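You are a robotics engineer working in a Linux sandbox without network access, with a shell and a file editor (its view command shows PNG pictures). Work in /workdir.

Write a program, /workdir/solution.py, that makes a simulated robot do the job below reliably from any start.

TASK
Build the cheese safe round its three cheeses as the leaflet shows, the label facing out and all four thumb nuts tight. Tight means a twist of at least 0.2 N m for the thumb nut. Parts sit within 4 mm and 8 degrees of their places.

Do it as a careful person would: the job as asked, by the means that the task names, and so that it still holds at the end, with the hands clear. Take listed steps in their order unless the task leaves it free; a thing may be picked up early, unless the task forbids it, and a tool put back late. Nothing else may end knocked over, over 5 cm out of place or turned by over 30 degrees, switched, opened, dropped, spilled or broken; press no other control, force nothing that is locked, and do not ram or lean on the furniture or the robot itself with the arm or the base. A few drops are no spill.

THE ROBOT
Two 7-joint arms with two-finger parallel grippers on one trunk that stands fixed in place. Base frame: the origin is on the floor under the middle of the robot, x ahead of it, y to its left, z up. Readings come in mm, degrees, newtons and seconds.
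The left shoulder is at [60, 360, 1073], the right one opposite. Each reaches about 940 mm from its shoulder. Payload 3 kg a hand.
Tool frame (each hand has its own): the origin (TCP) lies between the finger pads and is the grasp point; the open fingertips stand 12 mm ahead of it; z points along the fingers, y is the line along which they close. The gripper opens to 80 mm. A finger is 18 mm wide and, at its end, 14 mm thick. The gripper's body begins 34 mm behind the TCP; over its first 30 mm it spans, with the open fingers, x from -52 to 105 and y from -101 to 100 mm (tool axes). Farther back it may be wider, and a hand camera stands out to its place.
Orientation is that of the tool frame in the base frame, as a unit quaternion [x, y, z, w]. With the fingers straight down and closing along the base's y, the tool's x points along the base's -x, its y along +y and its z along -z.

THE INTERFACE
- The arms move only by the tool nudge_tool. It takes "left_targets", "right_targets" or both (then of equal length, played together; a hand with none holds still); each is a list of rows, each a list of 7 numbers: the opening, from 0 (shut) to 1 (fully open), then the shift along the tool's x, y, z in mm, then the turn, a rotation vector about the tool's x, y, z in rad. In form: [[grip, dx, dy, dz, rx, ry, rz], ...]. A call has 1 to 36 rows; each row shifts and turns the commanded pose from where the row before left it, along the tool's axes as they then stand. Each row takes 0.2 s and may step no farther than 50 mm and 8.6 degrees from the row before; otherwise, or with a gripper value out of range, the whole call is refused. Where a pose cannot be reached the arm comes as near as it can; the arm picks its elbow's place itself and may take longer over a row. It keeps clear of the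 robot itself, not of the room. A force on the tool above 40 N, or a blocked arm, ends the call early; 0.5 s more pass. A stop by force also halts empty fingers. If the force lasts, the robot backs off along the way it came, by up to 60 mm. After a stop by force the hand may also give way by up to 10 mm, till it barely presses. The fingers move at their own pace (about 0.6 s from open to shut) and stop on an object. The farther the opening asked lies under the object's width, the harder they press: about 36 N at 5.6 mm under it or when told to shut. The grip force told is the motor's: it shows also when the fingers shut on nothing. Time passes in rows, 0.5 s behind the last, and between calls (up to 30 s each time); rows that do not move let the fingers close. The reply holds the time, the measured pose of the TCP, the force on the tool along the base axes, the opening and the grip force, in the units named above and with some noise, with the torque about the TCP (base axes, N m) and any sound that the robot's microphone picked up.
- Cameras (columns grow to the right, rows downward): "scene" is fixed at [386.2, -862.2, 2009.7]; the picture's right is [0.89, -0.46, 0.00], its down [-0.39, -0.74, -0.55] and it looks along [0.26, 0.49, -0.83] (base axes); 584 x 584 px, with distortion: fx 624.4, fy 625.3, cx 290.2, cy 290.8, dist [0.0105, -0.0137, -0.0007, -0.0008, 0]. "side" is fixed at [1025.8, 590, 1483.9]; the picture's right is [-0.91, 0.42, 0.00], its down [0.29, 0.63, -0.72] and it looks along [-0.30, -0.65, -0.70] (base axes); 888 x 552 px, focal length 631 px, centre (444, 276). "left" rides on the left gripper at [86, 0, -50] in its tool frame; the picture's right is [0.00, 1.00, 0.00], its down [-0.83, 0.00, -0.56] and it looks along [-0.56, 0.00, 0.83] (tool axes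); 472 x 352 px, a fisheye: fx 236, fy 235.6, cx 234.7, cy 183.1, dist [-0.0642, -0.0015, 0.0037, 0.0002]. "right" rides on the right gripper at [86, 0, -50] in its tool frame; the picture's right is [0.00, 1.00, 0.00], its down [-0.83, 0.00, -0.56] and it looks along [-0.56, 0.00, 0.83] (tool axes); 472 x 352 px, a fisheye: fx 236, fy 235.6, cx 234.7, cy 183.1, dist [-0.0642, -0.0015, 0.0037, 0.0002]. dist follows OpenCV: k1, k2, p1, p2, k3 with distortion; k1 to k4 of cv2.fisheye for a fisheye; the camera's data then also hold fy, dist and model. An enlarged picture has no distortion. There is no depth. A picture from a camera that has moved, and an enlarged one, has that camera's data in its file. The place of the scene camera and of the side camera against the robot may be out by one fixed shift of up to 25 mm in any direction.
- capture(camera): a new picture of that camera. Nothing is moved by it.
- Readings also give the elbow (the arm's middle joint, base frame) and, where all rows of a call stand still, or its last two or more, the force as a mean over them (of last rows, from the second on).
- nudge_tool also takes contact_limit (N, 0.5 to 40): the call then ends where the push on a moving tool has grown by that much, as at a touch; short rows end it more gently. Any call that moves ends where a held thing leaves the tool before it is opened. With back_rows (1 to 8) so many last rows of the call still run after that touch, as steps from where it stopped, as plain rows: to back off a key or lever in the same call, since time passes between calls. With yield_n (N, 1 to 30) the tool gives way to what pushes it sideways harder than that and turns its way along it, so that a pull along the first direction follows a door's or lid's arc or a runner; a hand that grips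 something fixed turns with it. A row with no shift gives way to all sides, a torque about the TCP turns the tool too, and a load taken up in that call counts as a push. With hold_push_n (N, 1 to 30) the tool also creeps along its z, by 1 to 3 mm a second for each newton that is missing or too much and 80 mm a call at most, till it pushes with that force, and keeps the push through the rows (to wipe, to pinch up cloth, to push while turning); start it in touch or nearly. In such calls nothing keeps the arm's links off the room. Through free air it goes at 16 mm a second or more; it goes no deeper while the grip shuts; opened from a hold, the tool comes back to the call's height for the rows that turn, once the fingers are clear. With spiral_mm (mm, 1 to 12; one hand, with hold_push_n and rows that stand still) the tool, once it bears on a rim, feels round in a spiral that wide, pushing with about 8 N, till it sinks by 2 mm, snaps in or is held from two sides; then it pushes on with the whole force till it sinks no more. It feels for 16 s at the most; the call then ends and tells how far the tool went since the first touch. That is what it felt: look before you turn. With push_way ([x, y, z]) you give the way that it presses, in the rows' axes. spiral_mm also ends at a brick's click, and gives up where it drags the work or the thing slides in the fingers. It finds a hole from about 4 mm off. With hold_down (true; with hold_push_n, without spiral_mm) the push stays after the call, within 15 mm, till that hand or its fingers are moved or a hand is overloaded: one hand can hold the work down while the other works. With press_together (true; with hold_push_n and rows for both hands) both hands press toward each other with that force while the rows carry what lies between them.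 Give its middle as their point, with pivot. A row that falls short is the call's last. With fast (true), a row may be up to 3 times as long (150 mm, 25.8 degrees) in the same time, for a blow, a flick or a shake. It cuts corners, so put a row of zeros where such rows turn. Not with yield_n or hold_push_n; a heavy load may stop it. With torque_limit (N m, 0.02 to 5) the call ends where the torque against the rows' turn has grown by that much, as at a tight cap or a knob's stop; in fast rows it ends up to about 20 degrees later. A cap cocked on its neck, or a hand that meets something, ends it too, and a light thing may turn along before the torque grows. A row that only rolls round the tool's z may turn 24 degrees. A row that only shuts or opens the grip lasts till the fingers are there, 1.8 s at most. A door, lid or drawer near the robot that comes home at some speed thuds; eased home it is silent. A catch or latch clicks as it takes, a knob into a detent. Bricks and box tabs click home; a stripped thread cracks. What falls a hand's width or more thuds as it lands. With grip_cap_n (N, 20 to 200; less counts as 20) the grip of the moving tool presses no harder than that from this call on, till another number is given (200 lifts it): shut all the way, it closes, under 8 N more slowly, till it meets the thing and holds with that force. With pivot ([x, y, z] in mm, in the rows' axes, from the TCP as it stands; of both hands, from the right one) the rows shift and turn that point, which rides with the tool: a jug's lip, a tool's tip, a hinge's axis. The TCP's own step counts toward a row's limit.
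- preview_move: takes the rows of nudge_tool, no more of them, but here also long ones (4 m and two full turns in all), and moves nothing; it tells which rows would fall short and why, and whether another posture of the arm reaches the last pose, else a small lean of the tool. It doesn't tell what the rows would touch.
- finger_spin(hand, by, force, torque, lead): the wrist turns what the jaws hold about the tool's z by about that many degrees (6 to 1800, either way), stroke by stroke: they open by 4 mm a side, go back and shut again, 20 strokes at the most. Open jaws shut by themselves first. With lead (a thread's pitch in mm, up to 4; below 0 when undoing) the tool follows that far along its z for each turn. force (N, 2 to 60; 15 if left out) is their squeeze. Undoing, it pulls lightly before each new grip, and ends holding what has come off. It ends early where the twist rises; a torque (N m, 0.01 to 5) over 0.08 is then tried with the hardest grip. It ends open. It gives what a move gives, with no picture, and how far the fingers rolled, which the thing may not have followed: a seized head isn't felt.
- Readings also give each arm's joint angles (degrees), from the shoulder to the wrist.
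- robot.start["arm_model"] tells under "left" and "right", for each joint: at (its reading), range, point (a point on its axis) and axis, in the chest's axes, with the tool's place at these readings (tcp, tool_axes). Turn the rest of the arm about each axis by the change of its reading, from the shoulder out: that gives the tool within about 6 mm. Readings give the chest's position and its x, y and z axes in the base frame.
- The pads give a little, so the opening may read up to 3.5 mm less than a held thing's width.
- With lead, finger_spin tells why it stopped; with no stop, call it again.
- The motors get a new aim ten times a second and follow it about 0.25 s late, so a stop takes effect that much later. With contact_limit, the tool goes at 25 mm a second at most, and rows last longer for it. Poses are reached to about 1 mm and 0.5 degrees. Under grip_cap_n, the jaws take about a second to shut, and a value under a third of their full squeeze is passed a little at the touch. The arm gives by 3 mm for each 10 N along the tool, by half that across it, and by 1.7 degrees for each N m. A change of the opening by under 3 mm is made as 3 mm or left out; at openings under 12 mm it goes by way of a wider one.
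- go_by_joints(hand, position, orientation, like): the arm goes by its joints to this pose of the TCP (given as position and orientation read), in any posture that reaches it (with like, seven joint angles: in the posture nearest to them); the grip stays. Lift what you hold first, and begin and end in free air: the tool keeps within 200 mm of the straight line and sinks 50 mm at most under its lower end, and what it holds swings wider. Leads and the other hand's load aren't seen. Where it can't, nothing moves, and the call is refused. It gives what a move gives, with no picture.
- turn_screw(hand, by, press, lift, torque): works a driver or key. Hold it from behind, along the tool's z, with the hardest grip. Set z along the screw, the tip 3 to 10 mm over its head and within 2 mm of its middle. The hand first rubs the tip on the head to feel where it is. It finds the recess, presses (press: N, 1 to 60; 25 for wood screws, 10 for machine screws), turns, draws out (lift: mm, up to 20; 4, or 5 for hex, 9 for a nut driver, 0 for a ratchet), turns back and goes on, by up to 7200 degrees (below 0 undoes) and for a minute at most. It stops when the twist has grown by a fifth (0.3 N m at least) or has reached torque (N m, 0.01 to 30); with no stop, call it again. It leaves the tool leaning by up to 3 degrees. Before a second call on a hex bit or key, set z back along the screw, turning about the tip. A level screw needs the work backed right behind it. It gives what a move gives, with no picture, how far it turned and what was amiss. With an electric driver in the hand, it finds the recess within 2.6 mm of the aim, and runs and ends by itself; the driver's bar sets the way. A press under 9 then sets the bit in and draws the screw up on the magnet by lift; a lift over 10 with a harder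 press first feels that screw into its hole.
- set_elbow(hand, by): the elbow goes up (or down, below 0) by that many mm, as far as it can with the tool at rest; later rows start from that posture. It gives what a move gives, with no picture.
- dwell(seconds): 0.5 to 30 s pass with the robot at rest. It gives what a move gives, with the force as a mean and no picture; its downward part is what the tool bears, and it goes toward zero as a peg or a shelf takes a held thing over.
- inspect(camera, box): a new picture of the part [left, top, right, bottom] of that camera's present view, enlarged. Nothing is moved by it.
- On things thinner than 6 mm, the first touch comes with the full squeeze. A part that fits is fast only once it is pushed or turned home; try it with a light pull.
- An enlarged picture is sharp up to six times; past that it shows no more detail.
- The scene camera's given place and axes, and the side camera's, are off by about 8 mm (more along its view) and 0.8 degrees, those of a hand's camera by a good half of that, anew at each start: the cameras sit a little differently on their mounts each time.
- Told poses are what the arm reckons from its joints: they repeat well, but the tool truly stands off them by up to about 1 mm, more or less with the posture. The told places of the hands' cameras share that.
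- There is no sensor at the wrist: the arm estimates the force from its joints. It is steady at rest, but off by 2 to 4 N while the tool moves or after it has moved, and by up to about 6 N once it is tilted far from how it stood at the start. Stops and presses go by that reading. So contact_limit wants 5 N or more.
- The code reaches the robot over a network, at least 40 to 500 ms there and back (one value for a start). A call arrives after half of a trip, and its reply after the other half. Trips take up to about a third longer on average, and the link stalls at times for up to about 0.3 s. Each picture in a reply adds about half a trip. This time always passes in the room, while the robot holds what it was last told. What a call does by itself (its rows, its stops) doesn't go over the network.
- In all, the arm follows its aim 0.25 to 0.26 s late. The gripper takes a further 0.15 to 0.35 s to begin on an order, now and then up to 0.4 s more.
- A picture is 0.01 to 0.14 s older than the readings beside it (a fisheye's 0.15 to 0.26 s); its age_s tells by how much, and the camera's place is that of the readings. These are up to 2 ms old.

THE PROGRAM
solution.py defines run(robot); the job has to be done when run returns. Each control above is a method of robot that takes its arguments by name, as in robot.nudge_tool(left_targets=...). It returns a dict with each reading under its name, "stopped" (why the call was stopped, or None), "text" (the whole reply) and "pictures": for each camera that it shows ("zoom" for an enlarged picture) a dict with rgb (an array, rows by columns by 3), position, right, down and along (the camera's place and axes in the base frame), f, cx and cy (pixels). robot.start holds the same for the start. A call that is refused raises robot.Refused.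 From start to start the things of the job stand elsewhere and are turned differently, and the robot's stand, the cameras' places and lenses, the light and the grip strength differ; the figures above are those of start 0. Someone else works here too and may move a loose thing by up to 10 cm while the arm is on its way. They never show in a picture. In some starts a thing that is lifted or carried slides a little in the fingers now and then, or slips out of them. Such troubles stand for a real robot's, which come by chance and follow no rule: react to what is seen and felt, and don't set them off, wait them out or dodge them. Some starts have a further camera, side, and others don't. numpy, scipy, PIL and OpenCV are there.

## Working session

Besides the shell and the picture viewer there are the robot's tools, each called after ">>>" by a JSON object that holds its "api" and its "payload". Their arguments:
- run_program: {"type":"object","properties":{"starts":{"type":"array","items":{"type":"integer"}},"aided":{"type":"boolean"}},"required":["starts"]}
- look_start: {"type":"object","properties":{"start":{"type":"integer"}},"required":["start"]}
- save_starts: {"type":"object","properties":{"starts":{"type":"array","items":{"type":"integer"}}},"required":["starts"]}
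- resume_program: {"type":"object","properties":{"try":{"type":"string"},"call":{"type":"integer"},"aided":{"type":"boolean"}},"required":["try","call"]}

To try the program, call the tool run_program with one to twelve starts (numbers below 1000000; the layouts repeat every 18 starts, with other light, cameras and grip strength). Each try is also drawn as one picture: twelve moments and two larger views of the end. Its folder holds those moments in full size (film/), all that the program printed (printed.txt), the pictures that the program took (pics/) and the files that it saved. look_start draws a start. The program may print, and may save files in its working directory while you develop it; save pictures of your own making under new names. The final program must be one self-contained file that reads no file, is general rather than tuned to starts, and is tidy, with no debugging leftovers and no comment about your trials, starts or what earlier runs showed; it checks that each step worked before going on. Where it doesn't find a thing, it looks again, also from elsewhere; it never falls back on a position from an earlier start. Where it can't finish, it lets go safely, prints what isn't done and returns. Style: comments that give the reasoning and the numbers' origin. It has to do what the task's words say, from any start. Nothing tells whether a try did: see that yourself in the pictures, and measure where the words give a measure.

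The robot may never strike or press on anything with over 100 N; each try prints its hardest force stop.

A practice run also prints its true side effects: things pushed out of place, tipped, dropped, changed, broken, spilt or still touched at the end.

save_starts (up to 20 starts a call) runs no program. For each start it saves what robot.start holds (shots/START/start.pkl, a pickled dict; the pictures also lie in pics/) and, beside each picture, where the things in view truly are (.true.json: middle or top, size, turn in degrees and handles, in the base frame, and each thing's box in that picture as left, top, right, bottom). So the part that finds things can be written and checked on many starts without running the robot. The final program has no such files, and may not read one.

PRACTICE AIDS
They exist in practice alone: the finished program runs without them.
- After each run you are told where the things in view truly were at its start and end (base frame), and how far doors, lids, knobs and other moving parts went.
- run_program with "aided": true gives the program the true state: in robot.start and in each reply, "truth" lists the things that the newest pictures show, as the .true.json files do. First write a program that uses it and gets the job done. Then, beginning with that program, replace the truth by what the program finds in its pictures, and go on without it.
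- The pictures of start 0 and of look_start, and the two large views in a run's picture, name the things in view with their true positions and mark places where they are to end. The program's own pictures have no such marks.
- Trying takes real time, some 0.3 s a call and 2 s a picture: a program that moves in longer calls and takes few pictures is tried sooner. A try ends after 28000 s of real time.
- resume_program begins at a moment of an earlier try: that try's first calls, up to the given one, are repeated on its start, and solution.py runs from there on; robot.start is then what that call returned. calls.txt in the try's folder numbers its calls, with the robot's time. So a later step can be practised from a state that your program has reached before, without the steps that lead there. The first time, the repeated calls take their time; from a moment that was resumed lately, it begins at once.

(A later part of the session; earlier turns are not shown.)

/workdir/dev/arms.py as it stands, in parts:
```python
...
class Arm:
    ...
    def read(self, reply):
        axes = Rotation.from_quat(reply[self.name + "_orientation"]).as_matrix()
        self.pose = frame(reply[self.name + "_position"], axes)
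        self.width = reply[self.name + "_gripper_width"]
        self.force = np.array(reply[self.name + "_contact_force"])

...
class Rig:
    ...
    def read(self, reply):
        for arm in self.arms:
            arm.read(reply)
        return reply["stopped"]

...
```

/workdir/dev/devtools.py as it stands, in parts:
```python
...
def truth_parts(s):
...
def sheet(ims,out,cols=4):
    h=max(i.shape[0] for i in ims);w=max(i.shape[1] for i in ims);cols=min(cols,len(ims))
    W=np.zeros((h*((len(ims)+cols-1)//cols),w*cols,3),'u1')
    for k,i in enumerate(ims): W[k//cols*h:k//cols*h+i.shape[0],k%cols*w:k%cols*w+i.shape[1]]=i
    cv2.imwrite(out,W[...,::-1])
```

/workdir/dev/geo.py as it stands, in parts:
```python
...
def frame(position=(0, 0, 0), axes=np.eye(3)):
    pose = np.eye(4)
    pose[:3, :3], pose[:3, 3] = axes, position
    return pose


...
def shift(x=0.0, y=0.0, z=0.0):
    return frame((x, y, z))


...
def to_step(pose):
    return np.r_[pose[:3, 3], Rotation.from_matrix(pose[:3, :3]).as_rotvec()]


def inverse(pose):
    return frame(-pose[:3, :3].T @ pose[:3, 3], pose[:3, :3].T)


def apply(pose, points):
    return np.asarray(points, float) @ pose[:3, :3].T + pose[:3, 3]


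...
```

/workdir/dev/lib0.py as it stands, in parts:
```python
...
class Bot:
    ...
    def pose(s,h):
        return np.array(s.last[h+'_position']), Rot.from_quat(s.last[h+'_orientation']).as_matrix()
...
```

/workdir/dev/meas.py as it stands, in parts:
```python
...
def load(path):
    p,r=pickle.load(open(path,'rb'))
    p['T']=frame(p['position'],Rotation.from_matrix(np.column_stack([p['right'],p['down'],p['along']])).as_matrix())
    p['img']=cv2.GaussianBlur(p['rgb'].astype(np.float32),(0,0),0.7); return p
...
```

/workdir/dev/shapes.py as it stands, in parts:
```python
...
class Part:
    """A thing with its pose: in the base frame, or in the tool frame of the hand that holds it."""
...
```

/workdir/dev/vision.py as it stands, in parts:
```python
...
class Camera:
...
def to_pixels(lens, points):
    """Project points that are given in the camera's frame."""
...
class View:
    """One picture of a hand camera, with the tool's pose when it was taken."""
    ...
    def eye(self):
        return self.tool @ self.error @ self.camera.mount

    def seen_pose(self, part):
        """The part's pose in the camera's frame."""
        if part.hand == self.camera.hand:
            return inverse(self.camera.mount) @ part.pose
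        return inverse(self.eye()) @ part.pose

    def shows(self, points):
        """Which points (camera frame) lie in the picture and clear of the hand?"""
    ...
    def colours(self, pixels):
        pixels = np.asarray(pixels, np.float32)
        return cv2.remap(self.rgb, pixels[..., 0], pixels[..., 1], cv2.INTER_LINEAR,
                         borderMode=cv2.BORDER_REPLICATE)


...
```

>>> {"api": "run_program", "payload": {"starts": [0,1,3,4,6,7,8,9,10,13,15,16]}}

```text
start 0: the program ran to its end; ended at 27 s after 40 calls; force stops 0; side effects: none; picture: runs/007_start0/film.png
truly, at the start (base frame, mm): cheese safe base middle [801.0, -130.0, 823.0], turned -88.0 degrees; grooved post middle [770.0, 196.0, 805.0], turned -58.0 degrees; grooved post middle [627.0, 131.0, 805.0], turned 57.0 degrees; grooved post middle [747.0, 125.0, 805.0], turned -6.0 degrees; grooved post middle [639.0, 236.0, 805.0], turned -154.0 degrees; slatted rack middle [616.0, -448.0, 754.0], turned -92.0 degrees; goat cheese middle [641.0, -193.0, 763.0], turned -89.0 degrees; ashed cheese middle [642.0, -268.0, 772.0], turned -89.0 degrees; washed cheese middle [639.0, -118.0, 766.0], turned -89.0 degrees; long gauze panel middle [864.0, 286.0, 810.0], turned 9.0 degrees; short gauze panel middle [872.0, 235.0, 810.0], turned 9.0 degrees; short gauze panel middle [880.0, 184.0, 810.0], turned 9.0 degrees; labelled gauze panel middle [888.0, 127.0, 810.0], turned 9.0 degrees; cheese safe roof middle [832.0, -442.0, 757.0], turned -101.0 degrees; thumb nut middle [620.0, -21.0, 749.0], turned -112.0 degrees; thumb nut middle [599.0, 32.0, 749.0], turned -76.0 degrees
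truly, at the end (base frame, mm): cheese safe base middle [801.0, -130.0, 823.0], turned -88.0 degrees; grooved post middle [770.0, 196.0, 805.0], turned -58.0 degrees; grooved post middle [627.0, 131.0, 805.0], turned 57.0 degrees; grooved post middle [747.0, 125.0, 805.0], turned -6.0 degrees; grooved post middle [639.0, 236.0, 805.0], turned -154.0 degrees; slatted rack middle [616.0, -448.0, 754.0], turned -92.0 degrees; goat cheese middle [641.0, -193.0, 763.0], turned -89.0 degrees; ashed cheese middle [642.0, -268.0, 772.0], turned -89.0 degrees; washed cheese middle [639.0, -118.0, 766.0], turned -89.0 degrees; long gauze panel middle [864.0, 286.0, 810.0], turned 9.0 degrees; short gauze panel middle [872.0, 235.0, 810.0], turned 9.0 degrees; short gauze panel middle [880.0, 184.0, 810.0], turned 9.0 degrees; labelled gauze panel middle [888.0, 127.0, 810.0], turned 9.0 degrees; cheese safe roof middle [832.0, -442.0, 757.0], turned -101.0 degrees; thumb nut middle [620.0, -21.0, 749.0], turned -112.0 degrees; thumb nut middle [599.0, 32.0, 749.0], turned -76.0 degrees

start 1: the program ran to its end; ended at 29 s after 40 calls; force stops 0; side effects: none; picture: runs/007_start1/film.png
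truly, at the start (base frame, mm): cheese safe base middle [798.0, -55.0, 823.0], turned -90.0 degrees; grooved post middle [616.0, 107.0, 805.0], turned -80.0 degrees; grooved post middle [681.0, 173.0, 805.0], turned 122.0 degrees; grooved post middle [631.0, 244.0, 805.0], turned -39.0 degrees; grooved post middle [694.0, 360.0, 805.0], turned 169.0 degrees; slatted rack middle [645.0, -477.0, 754.0], turned -111.0 degrees; goat cheese middle [621.0, -172.0, 763.0], turned -88.0 degrees; ashed cheese middle [624.0, -247.0, 772.0], turned -88.0 degrees; washed cheese middle [618.0, -97.0, 766.0], turned -88.0 degrees; long gauze panel middle [863.0, 317.0, 810.0], turned -20.0 degrees; short gauze panel middle [845.0, 268.0, 810.0], turned -20.0 degrees; short gauze panel middle [828.0, 219.0, 810.0], turned -20.0 degrees; labelled gauze panel middle [808.0, 164.0, 810.0], turned -20.0 degrees; cheese safe roof middle [851.0, -362.0, 757.0], turned -77.0 degrees; thumb nut middle [596.0, -27.0, 749.0], turned -92.0 degrees; thumb nut middle [590.0, 47.0, 749.0], turned -59.0 degrees
truly, at the end (base frame, mm): cheese safe base middle [798.0, -55.0, 823.0], turned -90.0 degrees; grooved post middle [616.0, 107.0, 805.0], turned -80.0 degrees; grooved post middle [681.0, 173.0, 805.0], turned 122.0 degrees; grooved post middle [631.0, 244.0, 805.0], turned -39.0 degrees; grooved post middle [694.0, 360.0, 805.0], turned 169.0 degrees; slatted rack middle [645.0, -477.0, 754.0], turned -111.0 degrees; goat cheese middle [621.0, -172.0, 763.0], turned -88.0 degrees; ashed cheese middle [624.0, -247.0, 772.0], turned -88.0 degrees; washed cheese middle [618.0, -97.0, 766.0], turned -88.0 degrees; long gauze panel middle [863.0, 317.0, 810.0], turned -20.0 degrees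; short gauze panel middle [845.0, 268.0, 810.0], turned -20.0 degrees; short gauze panel middle [828.0, 219.0, 810.0], turned -20.0 degrees; labelled gauze panel middle [808.0, 164.0, 810.0], turned -20.0 degrees; cheese safe roof middle [851.0, -362.0, 757.0], turned -77.0 degrees; thumb nut middle [596.0, -27.0, 749.0], turned -92.0 degrees; thumb nut middle [590.0, 47.0, 749.0], turned -59.0 degrees

start 3: the program ran to its end; ended at 36 s after 40 calls; force stops 0; side effects: none; picture: runs/007_start3/film.png
truly, at the start (base frame, mm): cheese safe base middle [839.0, -75.0, 823.0], turned -70.0 degrees; grooved post middle [593.0, 106.0, 805.0], turned -66.0 degrees; grooved post middle [704.0, 159.0, 805.0], turned 63.0 degrees; grooved post middle [590.0, 171.0, 805.0], turned -11.0 degrees; grooved post middle [675.0, 240.0, 805.0], turned 156.0 degrees; slatted rack middle [659.0, -440.0, 754.0], turned -94.0 degrees; goat cheese middle [619.0, -204.0, 763.0], turned -96.0 degrees; ashed cheese middle [611.0, -279.0, 772.0], turned -96.0 degrees; washed cheese middle [626.0, -130.0, 766.0], turned -96.0 degrees; long gauze panel middle [833.0, 321.0, 810.0], turned 4.0 degrees; short gauze panel middle [837.0, 269.0, 810.0], turned 4.0 degrees; short gauze panel middle [841.0, 217.0, 810.0], turned 4.0 degrees; labelled gauze panel middle [845.0, 160.0, 810.0], turned 4.0 degrees; cheese safe roof middle [851.0, -442.0, 757.0], turned -104.0 degrees; thumb nut middle [604.0, 0.0, 749.0], turned -58.0 degrees; thumb nut middle [593.0, -51.0, 749.0], turned -67.0 degrees
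truly, at the end (base frame, mm): cheese safe base middle [839.0, -75.0, 823.0], turned -70.0 degrees; grooved post middle [593.0, 106.0, 805.0], turned -66.0 degrees; grooved post middle [704.0, 159.0, 805.0], turned 63.0 degrees; grooved post middle [590.0, 171.0, 805.0], turned -11.0 degrees; grooved post middle [675.0, 240.0, 805.0], turned 156.0 degrees; slatted rack middle [659.0, -440.0, 754.0], turned -94.0 degrees; goat cheese middle [619.0, -204.0, 763.0], turned -96.0 degrees; ashed cheese middle [611.0, -279.0, 772.0], turned -96.0 degrees; washed cheese middle [626.0, -130.0, 766.0], turned -96.0 degrees; long gauze panel middle [833.0, 321.0, 810.0], turned 4.0 degrees; short gauze panel middle [837.0, 269.0, 810.0], turned 4.0 degrees; short gauze panel middle [841.0, 217.0, 810.0], turned 4.0 degrees; labelled gauze panel middle [845.0, 160.0, 810.0], turned 4.0 degrees; cheese safe roof middle [851.0, -442.0, 757.0], turned -104.0 degrees; thumb nut middle [604.0, 0.0, 749.0], turned -58.0 degrees; thumb nut middle [593.0, -51.0, 749.0], turned -67.0 degrees

start 4: the program ran to its end; ended at 37 s after 40 calls; force stops 0; side effects: none; picture: runs/007_start4/film.png
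truly, at the start (base frame, mm): cheese safe base middle [819.0, -106.0, 823.0], turned -85.0 degrees; grooved post middle [667.0, 81.0, 805.0], turned -71.0 degrees; grooved post middle [643.0, 143.0, 805.0], turned 111.0 degrees; grooved post middle [595.0, 253.0, 805.0], turned -18.0 degrees; grooved post middle [603.0, 200.0, 805.0], turned 175.0 degrees; slatted rack middle [632.0, -469.0, 754.0], turned -81.0 degrees; goat cheese middle [655.0, -180.0, 763.0], turned -93.0 degrees; ashed cheese middle [651.0, -255.0, 772.0], turned -93.0 degrees; washed cheese middle [660.0, -105.0, 766.0], turned -93.0 degrees; long gauze panel middle [799.0, 309.0, 810.0], turned 32.0 degrees; short gauze panel middle [827.0, 265.0, 810.0], turned 32.0 degrees; short gauze panel middle [855.0, 221.0, 810.0], turned 32.0 degrees; labelled gauze panel middle [885.0, 172.0, 810.0], turned 32.0 degrees; cheese safe roof middle [845.0, -432.0, 757.0], turned -73.0 degrees; thumb nut middle [624.0, -1.0, 749.0], turned -89.0 degrees; thumb nut middle [589.0, 94.0, 749.0], turned -68.0 degrees
truly, at the end (base frame, mm): cheese safe base middle [819.0, -106.0, 823.0], turned -85.0 degrees; grooved post middle [667.0, 81.0, 805.0], turned -71.0 degrees; grooved post middle [643.0, 143.0, 805.0], turned 111.0 degrees; grooved post middle [595.0, 253.0, 805.0], turned -18.0 degrees; grooved post middle [603.0, 200.0, 805.0], turned 175.0 degrees; slatted rack middle [632.0, -469.0, 754.0], turned -81.0 degrees; goat cheese middle [655.0, -180.0, 763.0], turned -93.0 degrees; ashed cheese middle [651.0, -255.0, 772.0], turned -93.0 degrees; washed cheese middle [660.0, -105.0, 766.0], turned -93.0 degrees; long gauze panel middle [799.0, 309.0, 810.0], turned 32.0 degrees; short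 gauze panel middle [827.0, 265.0, 810.0], turned 32.0 degrees; short gauze panel middle [855.0, 221.0, 810.0], turned 32.0 degrees; labelled gauze panel middle [885.0, 172.0, 810.0], turned 32.0 degrees; cheese safe roof middle [845.0, -432.0, 757.0], turned -73.0 degrees; thumb nut middle [624.0, -1.0, 749.0], turned -89.0 degrees; thumb nut middle [589.0, 94.0, 749.0], turned -68.0 degrees

start 6: the program ran to its end; ended at 24 s after 40 calls; force stops 0; side effects: none; picture: runs/007_start6/film.png
truly, at the start (base frame, mm): cheese safe base middle [824.0, -131.0, 823.0], turned -87.0 degrees; grooved post middle [712.0, 135.0, 805.0], turned -74.0 degrees; grooved post middle [691.0, 53.0, 805.0], turned 99.0 degrees; grooved post middle [635.0, 211.0, 805.0], turned -34.0 degrees; grooved post middle [701.0, 199.0, 805.0], turned 171.0 degrees; slatted rack middle [628.0, -454.0, 754.0], turned -93.0 degrees; goat cheese middle [616.0, -191.0, 763.0], turned -85.0 degrees; ashed cheese middle [623.0, -266.0, 772.0], turned -85.0 degrees; washed cheese middle [610.0, -117.0, 766.0], turned -85.0 degrees; long gauze panel middle [817.0, 318.0, 810.0], turned 17.0 degrees; short gauze panel middle [832.0, 269.0, 810.0], turned 17.0 degrees; short gauze panel middle [847.0, 219.0, 810.0], turned 17.0 degrees; labelled gauze panel middle [864.0, 164.0, 810.0], turned 17.0 degrees; cheese safe roof middle [813.0, -411.0, 757.0], turned -92.0 degrees; thumb nut middle [610.0, -42.0, 749.0], turned -96.0 degrees; thumb nut middle [604.0, 111.0, 749.0], turned -70.0 degrees
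truly, at the end (base frame, mm): cheese safe base middle [824.0, -131.0, 823.0], turned -87.0 degrees; grooved post middle [712.0, 135.0, 805.0], turned -74.0 degrees; grooved post middle [691.0, 53.0, 805.0], turned 99.0 degrees; grooved post middle [635.0, 211.0, 805.0], turned -34.0 degrees; grooved post middle [701.0, 199.0, 805.0], turned 171.0 degrees; slatted rack middle [628.0, -454.0, 754.0], turned -93.0 degrees; goat cheese middle [616.0, -191.0, 763.0], turned -85.0 degrees; ashed cheese middle [623.0, -266.0, 772.0], turned -85.0 degrees; washed cheese middle [610.0, -117.0, 766.0], turned -85.0 degrees; long gauze panel middle [817.0, 318.0, 810.0], turned 17.0 degrees; short gauze panel middle [832.0, 269.0, 810.0], turned 17.0 degrees; short gauze panel middle [847.0, 219.0, 810.0], turned 17.0 degrees; labelled gauze panel middle [864.0, 164.0, 810.0], turned 17.0 degrees; cheese safe roof middle [813.0, -411.0, 757.0], turned -92.0 degrees; thumb nut middle [610.0, -42.0, 749.0], turned -96.0 degrees; thumb nut middle [604.0, 111.0, 749.0], turned -70.0 degrees

start 7: the program ran to its end; ended at 44 s after 40 calls; force stops 0; side effects: none; picture: runs/007_start7/film.png
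truly, at the start (base frame, mm): cheese safe base middle [831.0, -126.0, 823.0], turned -101.0 degrees; grooved post middle [713.0, 174.0, 805.0], turned -86.0 degrees; grooved post middle [649.0, 151.0, 805.0], turned 59.0 degrees; grooved post middle [591.0, 162.0, 805.0], turned 6.0 degrees; grooved post middle [643.0, 203.0, 805.0], turned -177.0 degrees; slatted rack middle [643.0, -426.0, 754.0], turned -103.0 degrees; goat cheese middle [638.0, -188.0, 763.0], turned -96.0 degrees; ashed cheese middle [630.0, -262.0, 772.0], turned -96.0 degrees; washed cheese middle [645.0, -113.0, 766.0], turned -96.0 degrees; long gauze panel middle [804.0, 275.0, 810.0], turned 0.0 degrees; short gauze panel middle [804.0, 223.0, 810.0], turned 0.0 degrees; short gauze panel middle [804.0, 171.0, 810.0], turned 0.0 degrees; labelled gauze panel middle [804.0, 114.0, 810.0], turned 0.0 degrees; cheese safe roof middle [837.0, -430.0, 757.0], turned -89.0 degrees; thumb nut middle [585.0, -22.0, 749.0], turned -75.0 degrees; thumb nut middle [595.0, 83.0, 749.0], turned -104.0 degrees
truly, at the end (base frame, mm): cheese safe base middle [831.0, -126.0, 823.0], turned -101.0 degrees; grooved post middle [713.0, 174.0, 805.0], turned -86.0 degrees; grooved post middle [649.0, 151.0, 805.0], turned 59.0 degrees; grooved post middle [591.0, 162.0, 805.0], turned 6.0 degrees; grooved post middle [643.0, 203.0, 805.0], turned -177.0 degrees; slatted rack middle [643.0, -426.0, 754.0], turned -103.0 degrees; goat cheese middle [638.0, -188.0, 763.0], turned -96.0 degrees; ashed cheese middle [630.0, -262.0, 772.0], turned -96.0 degrees; washed cheese middle [645.0, -113.0, 766.0], turned -96.0 degrees; long gauze panel middle [804.0, 275.0, 810.0], turned 0.0 degrees; short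 gauze panel middle [804.0, 223.0, 810.0], turned 0.0 degrees; short gauze panel middle [804.0, 171.0, 810.0], turned 0.0 degrees; labelled gauze panel middle [804.0, 114.0, 810.0], turned 0.0 degrees; cheese safe roof middle [837.0, -430.0, 757.0], turned -89.0 degrees; thumb nut middle [585.0, -22.0, 749.0], turned -75.0 degrees; thumb nut middle [595.0, 83.0, 749.0], turned -104.0 degrees

start 8: the program ran to its end; ended at 31 s after 40 calls; force stops 0; side effects: none; picture: runs/007_start8/film.png
truly, at the start (base frame, mm): cheese safe base middle [827.0, -99.0, 823.0], turned -71.0 degrees; grooved post middle [651.0, 107.0, 805.0], turned -83.0 degrees; grooved post middle [633.0, 183.0, 805.0], turned 66.0 degrees; grooved post middle [627.0, 242.0, 805.0], turned 12.0 degrees; grooved post middle [674.0, 325.0, 805.0], turned 151.0 degrees; slatted rack middle [655.0, -430.0, 754.0], turned -90.0 degrees; goat cheese middle [637.0, -212.0, 763.0], turned -86.0 degrees; ashed cheese middle [642.0, -287.0, 772.0], turned -86.0 degrees; washed cheese middle [632.0, -137.0, 766.0], turned -86.0 degrees; long gauze panel middle [855.0, 282.0, 810.0], turned -24.0 degrees; short gauze panel middle [834.0, 234.0, 810.0], turned -24.0 degrees; short gauze panel middle [812.0, 187.0, 810.0], turned -24.0 degrees; labelled gauze panel middle [789.0, 134.0, 810.0], turned -24.0 degrees; cheese safe roof middle [819.0, -386.0, 757.0], turned -86.0 degrees; thumb nut middle [593.0, -20.0, 749.0], turned -83.0 degrees; thumb nut middle [597.0, 92.0, 749.0], turned -93.0 degrees
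truly, at the end (base frame, mm): cheese safe base middle [827.0, -99.0, 823.0], turned -71.0 degrees; grooved post middle [651.0, 107.0, 805.0], turned -83.0 degrees; grooved post middle [633.0, 183.0, 805.0], turned 66.0 degrees; grooved post middle [627.0, 242.0, 805.0], turned 12.0 degrees; grooved post middle [674.0, 325.0, 805.0], turned 151.0 degrees; slatted rack middle [655.0, -430.0, 754.0], turned -90.0 degrees; goat cheese middle [637.0, -212.0, 763.0], turned -86.0 degrees; ashed cheese middle [642.0, -287.0, 772.0], turned -86.0 degrees; washed cheese middle [632.0, -137.0, 766.0], turned -86.0 degrees; long gauze panel middle [855.0, 282.0, 810.0], turned -24.0 degrees; short gauze panel middle [834.0, 234.0, 810.0], turned -24.0 degrees; short gauze panel middle [812.0, 187.0, 810.0], turned -24.0 degrees; labelled gauze panel middle [789.0, 134.0, 810.0], turned -24.0 degrees; cheese safe roof middle [819.0, -386.0, 757.0], turned -86.0 degrees; thumb nut middle [593.0, -20.0, 749.0], turned -83.0 degrees; thumb nut middle [597.0, 92.0, 749.0], turned -93.0 degrees

start 9: the program ran to its end; ended at 32 s after 40 calls; force stops 0; side effects: none; picture: runs/007_start9/film.png
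truly, at the start (base frame, mm): cheese safe base middle [810.0, -119.0, 823.0], turned -98.0 degrees; grooved post middle [618.0, 139.0, 805.0], turned -91.0 degrees; grooved post middle [673.0, 153.0, 805.0], turned 86.0 degrees; grooved post middle [727.0, 292.0, 805.0], turned 28.0 degrees; grooved post middle [641.0, 232.0, 805.0], turned 156.0 degrees; slatted rack middle [643.0, -438.0, 754.0], turned -88.0 degrees; goat cheese middle [640.0, -212.0, 763.0], turned -91.0 degrees; ashed cheese middle [639.0, -287.0, 772.0], turned -91.0 degrees; washed cheese middle [642.0, -137.0, 766.0], turned -91.0 degrees; long gauze panel middle [822.0, 243.0, 810.0], turned 6.0 degrees; short gauze panel middle [828.0, 192.0, 810.0], turned 6.0 degrees; short gauze panel middle [833.0, 140.0, 810.0], turned 6.0 degrees; labelled gauze panel middle [839.0, 83.0, 810.0], turned 6.0 degrees; cheese safe roof middle [827.0, -438.0, 757.0], turned -91.0 degrees; thumb nut middle [626.0, -8.0, 749.0], turned -108.0 degrees; thumb nut middle [613.0, 90.0, 749.0], turned -89.0 degrees
truly, at the end (base frame, mm): cheese safe base middle [810.0, -119.0, 823.0], turned -98.0 degrees; grooved post middle [618.0, 139.0, 805.0], turned -91.0 degrees; grooved post middle [673.0, 153.0, 805.0], turned 86.0 degrees; grooved post middle [727.0, 292.0, 805.0], turned 28.0 degrees; grooved post middle [641.0, 232.0, 805.0], turned 156.0 degrees; slatted rack middle [643.0, -438.0, 754.0], turned -88.0 degrees; goat cheese middle [640.0, -212.0, 763.0], turned -91.0 degrees; ashed cheese middle [639.0, -287.0, 772.0], turned -91.0 degrees; washed cheese middle [642.0, -137.0, 766.0], turned -91.0 degrees; long gauze panel middle [822.0, 243.0, 810.0], turned 6.0 degrees; short gauze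 panel middle [828.0, 192.0, 810.0], turned 6.0 degrees; short gauze panel middle [833.0, 140.0, 810.0], turned 6.0 degrees; labelled gauze panel middle [839.0, 83.0, 810.0], turned 6.0 degrees; cheese safe roof middle [827.0, -438.0, 757.0], turned -91.0 degrees; thumb nut middle [626.0, -8.0, 749.0], turned -108.0 degrees; thumb nut middle [613.0, 90.0, 749.0], turned -89.0 degrees

start 10: the program ran to its end; ended at 29 s after 40 calls; force stops 0; side effects: none; picture: runs/007_start10/film.png
truly, at the start (base frame, mm): cheese safe base middle [840.0, -112.0, 823.0], turned -103.0 degrees; grooved post middle [600.0, 92.0, 805.0], turned -84.0 degrees; grooved post middle [658.0, 126.0, 805.0], turned 111.0 degrees; grooved post middle [629.0, 209.0, 805.0], turned -32.0 degrees; grooved post middle [581.0, 312.0, 805.0], turned 175.0 degrees; slatted rack middle [630.0, -471.0, 754.0], turned -102.0 degrees; goat cheese middle [650.0, -181.0, 763.0], turned -87.0 degrees; ashed cheese middle [654.0, -256.0, 772.0], turned -87.0 degrees; washed cheese middle [646.0, -106.0, 766.0], turned -87.0 degrees; long gauze panel middle [809.0, 296.0, 810.0], turned -1.0 degrees; short gauze panel middle [808.0, 244.0, 810.0], turned -1.0 degrees; short gauze panel middle [808.0, 192.0, 810.0], turned -1.0 degrees; labelled gauze panel middle [807.0, 134.0, 810.0], turned -1.0 degrees; cheese safe roof middle [825.0, -435.0, 757.0], turned -98.0 degrees; thumb nut middle [735.0, 80.0, 749.0], turned -73.0 degrees; thumb nut middle [593.0, 14.0, 749.0], turned -59.0 degrees
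truly, at the end (base frame, mm): cheese safe base middle [840.0, -112.0, 823.0], turned -103.0 degrees; grooved post middle [600.0, 92.0, 805.0], turned -84.0 degrees; grooved post middle [658.0, 126.0, 805.0], turned 111.0 degrees; grooved post middle [629.0, 209.0, 805.0], turned -32.0 degrees; grooved post middle [581.0, 312.0, 805.0], turned 175.0 degrees; slatted rack middle [630.0, -471.0, 754.0], turned -102.0 degrees; goat cheese middle [650.0, -181.0, 763.0], turned -87.0 degrees; ashed cheese middle [654.0, -256.0, 772.0], turned -87.0 degrees; washed cheese middle [646.0, -106.0, 766.0], turned -87.0 degrees; long gauze panel middle [809.0, 296.0, 810.0], turned -1.0 degrees; short gauze panel middle [808.0, 244.0, 810.0], turned -1.0 degrees; short gauze panel middle [808.0, 192.0, 810.0], turned -1.0 degrees; labelled gauze panel middle [807.0, 134.0, 810.0], turned -1.0 degrees; cheese safe roof middle [825.0, -435.0, 757.0], turned -98.0 degrees; thumb nut middle [735.0, 80.0, 749.0], turned -73.0 degrees; thumb nut middle [593.0, 14.0, 749.0], turned -59.0 degrees

start 13: the program ran to its end; ended at 34 s after 40 calls; force stops 0; side effects: none; picture: runs/007_start13/film.png
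truly, at the start (base frame, mm): cheese safe base middle [836.0, -78.0, 823.0], turned -96.0 degrees; grooved post middle [632.0, 123.0, 805.0], turned -81.0 degrees; grooved post middle [622.0, 169.0, 805.0], turned 104.0 degrees; grooved post middle [625.0, 239.0, 805.0], turned -4.0 degrees; grooved post middle [672.0, 317.0, 805.0], turned 176.0 degrees; slatted rack middle [659.0, -440.0, 754.0], turned -97.0 degrees; goat cheese middle [623.0, -211.0, 763.0], turned -92.0 degrees; ashed cheese middle [621.0, -286.0, 772.0], turned -92.0 degrees; washed cheese middle [625.0, -136.0, 766.0], turned -92.0 degrees; long gauze panel middle [793.0, 323.0, 810.0], turned 8.0 degrees; short gauze panel middle [800.0, 272.0, 810.0], turned 8.0 degrees; short gauze panel middle [807.0, 220.0, 810.0], turned 8.0 degrees; labelled gauze panel middle [814.0, 163.0, 810.0], turned 8.0 degrees; cheese safe roof middle [876.0, -413.0, 757.0], turned -90.0 degrees; thumb nut middle [598.0, -14.0, 749.0], turned -105.0 degrees; thumb nut middle [610.0, 56.0, 749.0], turned -120.0 degrees
truly, at the end (base frame, mm): cheese safe base middle [836.0, -78.0, 823.0], turned -96.0 degrees; grooved post middle [632.0, 123.0, 805.0], turned -81.0 degrees; grooved post middle [622.0, 169.0, 805.0], turned 104.0 degrees; grooved post middle [625.0, 239.0, 805.0], turned -4.0 degrees; grooved post middle [672.0, 317.0, 805.0], turned 176.0 degrees; slatted rack middle [659.0, -440.0, 754.0], turned -97.0 degrees; goat cheese middle [623.0, -211.0, 763.0], turned -92.0 degrees; ashed cheese middle [621.0, -286.0, 772.0], turned -92.0 degrees; washed cheese middle [625.0, -136.0, 766.0], turned -92.0 degrees; long gauze panel middle [793.0, 323.0, 810.0], turned 8.0 degrees; short gauze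 panel middle [800.0, 272.0, 810.0], turned 8.0 degrees; short gauze panel middle [807.0, 220.0, 810.0], turned 8.0 degrees; labelled gauze panel middle [814.0, 163.0, 810.0], turned 8.0 degrees; cheese safe roof middle [876.0, -413.0, 757.0], turned -90.0 degrees; thumb nut middle [598.0, -14.0, 749.0], turned -105.0 degrees; thumb nut middle [610.0, 56.0, 749.0], turned -120.0 degrees

start 15: the program ran to its end; ended at 29 s after 40 calls; force stops 0; side effects: none; picture: runs/007_start15/film.png
truly, at the start (base frame, mm): cheese safe base middle [837.0, -112.0, 823.0], turned -75.0 degrees; grooved post middle [676.0, 63.0, 805.0], turned -108.0 degrees; grooved post middle [622.0, 140.0, 805.0], turned 91.0 degrees; grooved post middle [597.0, 214.0, 805.0], turned -22.0 degrees; grooved post middle [596.0, 272.0, 805.0], turned -176.0 degrees; slatted rack middle [642.0, -468.0, 754.0], turned -75.0 degrees; goat cheese middle [626.0, -170.0, 763.0], turned -91.0 degrees; ashed cheese middle [625.0, -245.0, 772.0], turned -91.0 degrees; washed cheese middle [627.0, -95.0, 766.0], turned -91.0 degrees; long gauze panel middle [858.0, 298.0, 810.0], turned -23.0 degrees; short gauze panel middle [838.0, 250.0, 810.0], turned -23.0 degrees; short gauze panel middle [818.0, 202.0, 810.0], turned -23.0 degrees; labelled gauze panel middle [795.0, 149.0, 810.0], turned -23.0 degrees; cheese safe roof middle [854.0, -431.0, 757.0], turned -86.0 degrees; thumb nut middle [627.0, -3.0, 749.0], turned -82.0 degrees; thumb nut middle [728.0, 61.0, 749.0], turned -65.0 degrees
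truly, at the end (base frame, mm): cheese safe base middle [837.0, -112.0, 823.0], turned -75.0 degrees; grooved post middle [676.0, 63.0, 805.0], turned -108.0 degrees; grooved post middle [622.0, 140.0, 805.0], turned 91.0 degrees; grooved post middle [597.0, 214.0, 805.0], turned -22.0 degrees; grooved post middle [596.0, 272.0, 805.0], turned -176.0 degrees; slatted rack middle [642.0, -468.0, 754.0], turned -75.0 degrees; goat cheese middle [626.0, -170.0, 763.0], turned -91.0 degrees; ashed cheese middle [625.0, -245.0, 772.0], turned -91.0 degrees; washed cheese middle [627.0, -95.0, 766.0], turned -91.0 degrees; long gauze panel middle [858.0, 298.0, 810.0], turned -23.0 degrees; short gauze panel middle [838.0, 250.0, 810.0], turned -23.0 degrees; short gauze panel middle [818.0, 202.0, 810.0], turned -23.0 degrees; labelled gauze panel middle [795.0, 149.0, 810.0], turned -23.0 degrees; cheese safe roof middle [854.0, -431.0, 757.0], turned -86.0 degrees; thumb nut middle [627.0, -3.0, 749.0], turned -82.0 degrees; thumb nut middle [728.0, 61.0, 749.0], turned -65.0 degrees

start 16: the program ran to its end; ended at 31 s after 40 calls; force stops 0; side effects: none; picture: runs/007_start16/film.png
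truly, at the start (base frame, mm): cheese safe base middle [804.0, -59.0, 823.0], turned -94.0 degrees; grooved post middle [667.0, 111.0, 805.0], turned -108.0 degrees; grooved post middle [589.0, 186.0, 805.0], turned 92.0 degrees; grooved post middle [631.0, 231.0, 805.0], turned 9.0 degrees; grooved post middle [728.0, 277.0, 805.0], turned 179.0 degrees; slatted rack middle [695.0, -462.0, 754.0], turned -89.0 degrees; goat cheese middle [625.0, -179.0, 763.0], turned -87.0 degrees; ashed cheese middle [628.0, -254.0, 772.0], turned -87.0 degrees; washed cheese middle [621.0, -104.0, 766.0], turned -87.0 degrees; long gauze panel middle [889.0, 317.0, 810.0], turned -23.0 degrees; short gauze panel middle [869.0, 269.0, 810.0], turned -23.0 degrees; short gauze panel middle [848.0, 221.0, 810.0], turned -23.0 degrees; labelled gauze panel middle [826.0, 168.0, 810.0], turned -23.0 degrees; cheese safe roof middle [859.0, -368.0, 757.0], turned -95.0 degrees; thumb nut middle [609.0, -15.0, 749.0], turned -71.0 degrees; thumb nut middle [614.0, 90.0, 749.0], turned -61.0 degrees
truly, at the end (base frame, mm): cheese safe base middle [804.0, -59.0, 823.0], turned -94.0 degrees; grooved post middle [667.0, 111.0, 805.0], turned -108.0 degrees; grooved post middle [589.0, 186.0, 805.0], turned 92.0 degrees; grooved post middle [631.0, 231.0, 805.0], turned 9.0 degrees; grooved post middle [728.0, 277.0, 805.0], turned 179.0 degrees; slatted rack middle [695.0, -462.0, 754.0], turned -89.0 degrees; goat cheese middle [625.0, -179.0, 763.0], turned -87.0 degrees; ashed cheese middle [628.0, -254.0, 772.0], turned -87.0 degrees; washed cheese middle [621.0, -104.0, 766.0], turned -87.0 degrees; long gauze panel middle [889.0, 317.0, 810.0], turned -23.0 degrees; short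 gauze panel middle [869.0, 269.0, 810.0], turned -23.0 degrees; short gauze panel middle [848.0, 221.0, 810.0], turned -23.0 degrees; labelled gauze panel middle [826.0, 168.0, 810.0], turned -23.0 degrees; cheese safe roof middle [859.0, -368.0, 757.0], turned -95.0 degrees; thumb nut middle [609.0, -15.0, 749.0], turned -71.0 degrees; thumb nut middle [614.0, 90.0, 749.0], turned -61.0 degrees
```

```bash
cd /workdir; ls runs; cat runs/007_start0/log.txt runs/007_start1/log.txt; du -sh runs/007_start0
```

```text
002_start0
003_start0
004_start0
005_start0
005_start11
005_start12
005_start14
005_start2
005_start5
006_start0
007_start0
007_start1
007_start10
007_start13
007_start15
007_start16
007_start3
007_start4
007_start6
007_start7
007_start8
007_start9
[1 2] err [ 0.4   0.4  -0.4   0.    0.   -0.11] [ 0.4 -0.2 -0.3  0.   0.  -0. ]
[9 5] err [ 0.6  -0.5  -0.1   0.    0.   -0.11] [-0.3  0.9  0.2  0.   0.  -0. ]
[15 10] err [ 0.    0.4  -0.5  -0.16 -0.    0.48] [ 0.4  -0.2   0.2   0.   -0.16 -0.16]
[22 16] err [-0.17 -0.7   0.4   0.16  0.03  0.05] [ 0.2  -0.25  0.   -0.16 -0.03  0.05]
[29 21] err [-0.52 -1.1   0.3  -0.15  0.05 -0.18] [0.6  0.4  0.   0.11 0.11 0.23]
[35 22] still [ 719.4 -399.6 1010. ]
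[36 23] still [ 719.4 -399.6 1010. ]
[37 24] still [ 719.4 -399.6 1010. ]
[38 25] again [ 720.3 -400.3 1009.8]
[39 26] again [ 719.3 -399.8 1010.3]
[40 27] again [ 720.  -400.2 1010. ]
[1 2] err [ 0.3   0.4   0.    0.    0.11 -0.11] [ 0.   -0.5   0.4   0.    0.   -0.11]
[9 6] err [ 0.1  -0.3   0.1   0.    0.11 -0.11] [ 0.7   0.4   0.    0.    0.   -0.11]
[15 10] err [ 0.3   0.8   0.   -0.16  0.    0.16] [ 0.6  -1.    0.5   0.08  0.08  0.32]
[22 17] err [-0.54  0.02 -0.1   0.16  0.03  0.05] [ 0.13 -0.06 -0.4  -0.12  0.22 -0.04]
[29 22] err [-0.3   0.09 -0.3   0.1   0.05 -0.03] [-0.1  -0.1   0.2   0.   -0.11 -0.11]
[35 24] still [ 720.1 -400.  1009.9]
[36 25] still [ 720.1 -400.  1009.8]
[37 26] still [ 720.1 -400.  1009.8]
[38 27] again [ 720.1 -400.  1009.8]
[39 28] again [ 720.1 -400.1 1010.1]
[40 29] again [ 720.  -400.  1010.2]
22M	runs/007_start0
```

```bash
cd /workdir/dev; cat >> devtools.py <<'E'
def load_record(d):
    out=[]
    with open(d+'/record.pkl','rb') as f:
        while True:
            try: n,kw,r=pickle.load(f)
            except Exception: break
            out.append((n,kw,r))
    return out
def decoded(r):
    r=dict(r); r['pictures']={c:{**{k:v for k,v in p.items() if k!='png'},'rgb':cv2.imdecode(p['png'],1)} for c,p in r['pictures'].items()}
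    return r
def views_of(d,cams=None,only=None):
    cams=cams or {h:Camera(h) for h in('left','right')}; V={}; last=None
    for i,(n,kw,r) in enumerate(load_record(d)):
        if isinstance(r,str): continue
        if 'left_position' in r: last=r
        if n in('capture','inspect') and (only is None or i in only):
            h=kw['camera']
            if h not in cams: continue
            p=list(decoded(r)['pictures'].values())[0]
            V[i]=View(p,cams[h],frame(last[h+'_position'],Rotation.from_quat(last[h+'_orientation']).as_matrix()),last[h+'_gripper_width'])
    return V,cams
def errs(a,b): return to_step(inverse(a)@b)*[1,1,1,57.3,57.3,57.3]
E
cat > /tmp/t.py <<'E'
for f in ('geo','shapes','vision','devtools'): exec(open(f'/workdir/dev/{f}.py').read())
V,c=views_of('/workdir/runs/007_start7')
print([(i,v.rgb.shape[:2],round(v.lens['f'])) for i,v in V.items()])
sheet([v.rgb.astype('u1') for v in V.values() if 'model' not in v.lens][:12],'/tmp/a.png',4)
E
python3 /tmp/t.py
```

```text
[(2, (352, 472), 236), (3, (352, 472), 236), (4, (472, 472), 677), (5, (472, 472), 674), (6, (472, 472), 543), (7, (472, 472), 306), (8, (472, 472), 454), (10, (352, 472), 236), (11, (352, 472), 236), (12, (472, 472), 562), (13, (472, 472), 524), (14, (472, 472), 410), (16, (352, 472), 236), (17, (352, 472), 236), (18, (472, 472), 638), (19, (472, 472), 665), (20, (472, 472), 360), (21, (472, 472), 243), (23, (352, 472), 236), (24, (352, 472), 236), (25, (472, 472), 518), (26, (472, 472), 634), (27, (472, 472), 300), (28, (472, 472), 277), (30, (352, 472), 236), (31, (352, 472), 236), (32, (472, 472), 276), (33, (472, 472), 494), (34, (472, 472), 452)]
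```

View /tmp/a.png

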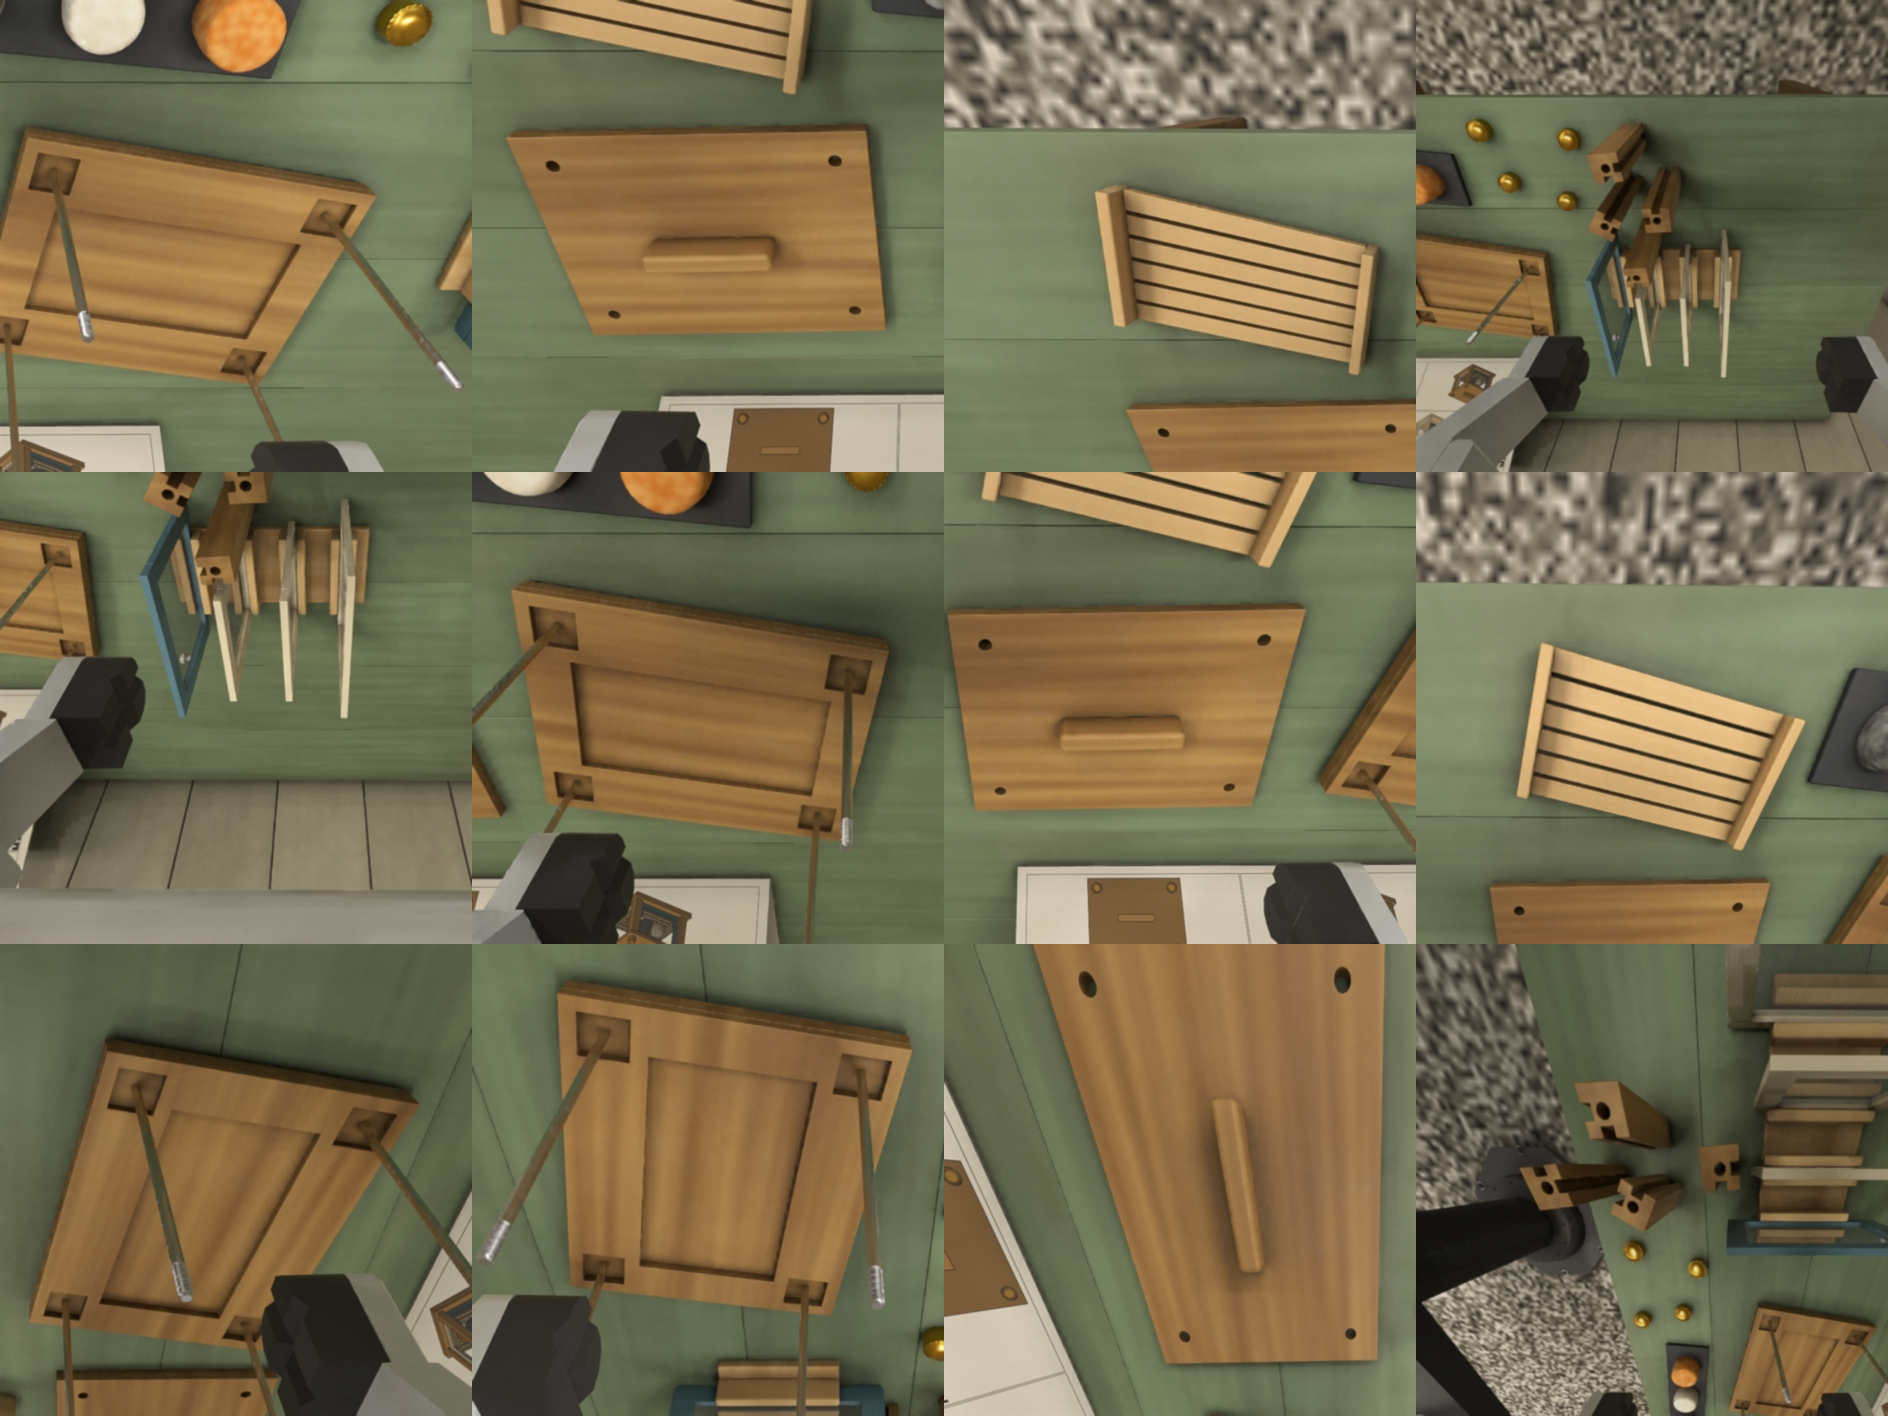

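```bash
cd /workdir/dev; cat > /tmp/t.py <<'E'
for f in ('geo','shapes','vision','devtools'): exec(open(f'/workdir/dev/{f}.py').read())
import collections
S=collections.defaultdict(list)
def feat(c):
    l=np.log(c+4); return np.stack([l[...,0]-l[...,1],l[...,2]-l[...,1],l[...,1]],-1)
for s in (0,1,3,4,6,7,8,9,10,13,15,16):
    V,c=views_of(f'/workdir/runs/007_start{s}'); P=truth_parts(s)
    g=[p for p in P if p.kind=='goat cheese'][0]
    P.append(Part('slate',g.pose@shift(z=-8)))
    out=[]
    for i,v in V.items():
        if 'model' not in v.lens: continue
        G=np.array([[x,y,740] for x in range(570,980,10) for y in range(-730,540,10)],float)
        q=apply(inverse(v.eye()),G); ok=v.shows(q); col=v.colours(to_pixels(v.lens,q[ok])[None])[0]
        w=1/np.linalg.norm(q[ok],axis=1)
        t=np.median(col,0); 
        if i in(2,3,10,11): out.append(t.round().astype(int).tolist())
        f0=feat(t)
        S['table']+=list((feat(col)-f0)[::20])
        for p in P:
            pts={'base':[(x,y,20) for x in(-60,0,60) for y in(-70,70)],'roof':[(x,y,10) for x in(-60,0,60) for y in(-50,50)],'rack':[(x,y,10.8) for x in(-50,0,50) for y in(-7.7,7.7)],
             'slate':[(x,y,8) for x in(-105,-37,37,105) for y in(-25,25)],'post':[(-8,-8,130),(-8,0,130),(0,-8,130)]}.get(p.kind)
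            if 'panel' in p.kind: pts=[(x,0,120) for x in(-40,-20,20,40)]
            if pts is None: pts=[(x,y,p.shape.top) for x in(-6,0,6) for y in(-6,0,6)]
            q=apply(v.seen_pose(p),pts); ok=v.shows(q)&(np.linalg.norm(q,axis=1)<480)
            if ok.any(): S[p.kind]+=list(feat(v.colours(to_pixels(v.lens,q[ok])[None])[0])-f0)
    print(s,out)
for k,v in S.items():
    v=np.array(v); print(k,len(v),*[np.percentile(v[:,j],[5,20,50,80,95]) for j in range(3)])
E
python3 /tmp/t.py
```

```text
0 [[132, 132, 92], [90, 90, 63], [132, 131, 92], [81, 80, 55]]
1 [[121, 126, 85], [150, 146, 99], [121, 121, 83], [148, 145, 99]]
3 [[111, 117, 88], [109, 113, 87], [113, 116, 87], [108, 111, 86]]
4 [[147, 135, 90], [129, 137, 99], [145, 132, 88], [130, 134, 98]]
6 [[113, 120, 89], [118, 119, 84], [115, 119, 86], [118, 119, 85]]
7 [[103, 105, 70], [124, 123, 84], [102, 103, 69], [116, 112, 77]]
8 [[129, 125, 83], [120, 115, 79], [123, 115, 76], [113, 108, 73]]
9 [[132, 132, 87], [153, 141, 92], [136, 131, 85], [148, 136, 87]]
10 [[148, 151, 104], [123, 121, 82], [156, 154, 106], [125, 119, 82]]
13 [[128, 137, 95], [124, 123, 86], [126, 129, 90], [121, 119, 83]]
15 [[106, 109, 80], [113, 109, 82], [108, 107, 78], [107, 103, 76]]
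16 [[101, 106, 77], [108, 110, 80], [102, 103, 73], [100, 102, 74]]
table 22780 [-0.14 -0.1  -0.04  0.24  0.3 ] [-0.2  -0.13  0.05  0.09  0.22] [-0.51 -0.2   0.    0.13  0.26]
post 652 [0.1  0.19 0.26 0.3  0.33] [-0.22 -0.16 -0.11 -0.05  0.04] [-0.4  -0.14  0.03  0.15  0.23]
long panel 176 [-0.02  0.02  0.05  0.08  0.13] [0.03 0.09 0.14 0.17 0.2 ] [0.02 0.16 0.36 0.47 0.55]
short panel 418 [-0.03  0.02  0.06  0.09  0.12] [0.05 0.1  0.15 0.18 0.2 ] [-0.18  0.11  0.35  0.49  0.58]
labelled panel 206 [-0.29 -0.27 -0.2  -0.12  0.07] [0.06 0.25 0.34 0.37 0.39] [-0.4  -0.23 -0.08  0.08  0.15]
nut 941 [-0.04  0.09  0.2   0.29  0.34] [-1.02 -0.79 -0.47 -0.2   0.04] [-0.51 -0.27  0.01  0.35  0.54]
base 379 [0.19 0.23 0.27 0.29 0.33] [-0.21 -0.19 -0.16 -0.13 -0.09] [-0.16 -0.06  0.02  0.1   0.2 ]
rack 344 [0.08 0.15 0.17 0.2  0.22] [-0.11 -0.04 -0.    0.02  0.04] [0.01 0.22 0.4  0.49 0.59]
goat cheese 712 [-0.09 -0.02  0.01  0.04  0.06] [0.2  0.23 0.25 0.29 0.35] [0.49 0.6  0.68 0.74 0.82]
ashed cheese 648 [-0.03 -0.01  0.01  0.03  0.04] [0.21 0.25 0.27 0.29 0.3 ] [-0.5  -0.25 -0.03  0.12  0.22]
washed cheese 614 [0.22 0.3  0.36 0.4  0.43] [-0.41 -0.36 -0.32 -0.27 -0.23] [0.05 0.22 0.29 0.38 0.44]
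slate 560 [-0.05 -0.02  0.01  0.03  0.14] [0.04 0.26 0.3  0.32 0.34] [-0.7  -0.6  -0.51 -0.37  0.24]
roof 284 [0.23 0.26 0.27 0.3  0.31] [-0.21 -0.19 -0.16 -0.12 -0.08] [-0.22 -0.13 -0.04  0.05  0.14]
```

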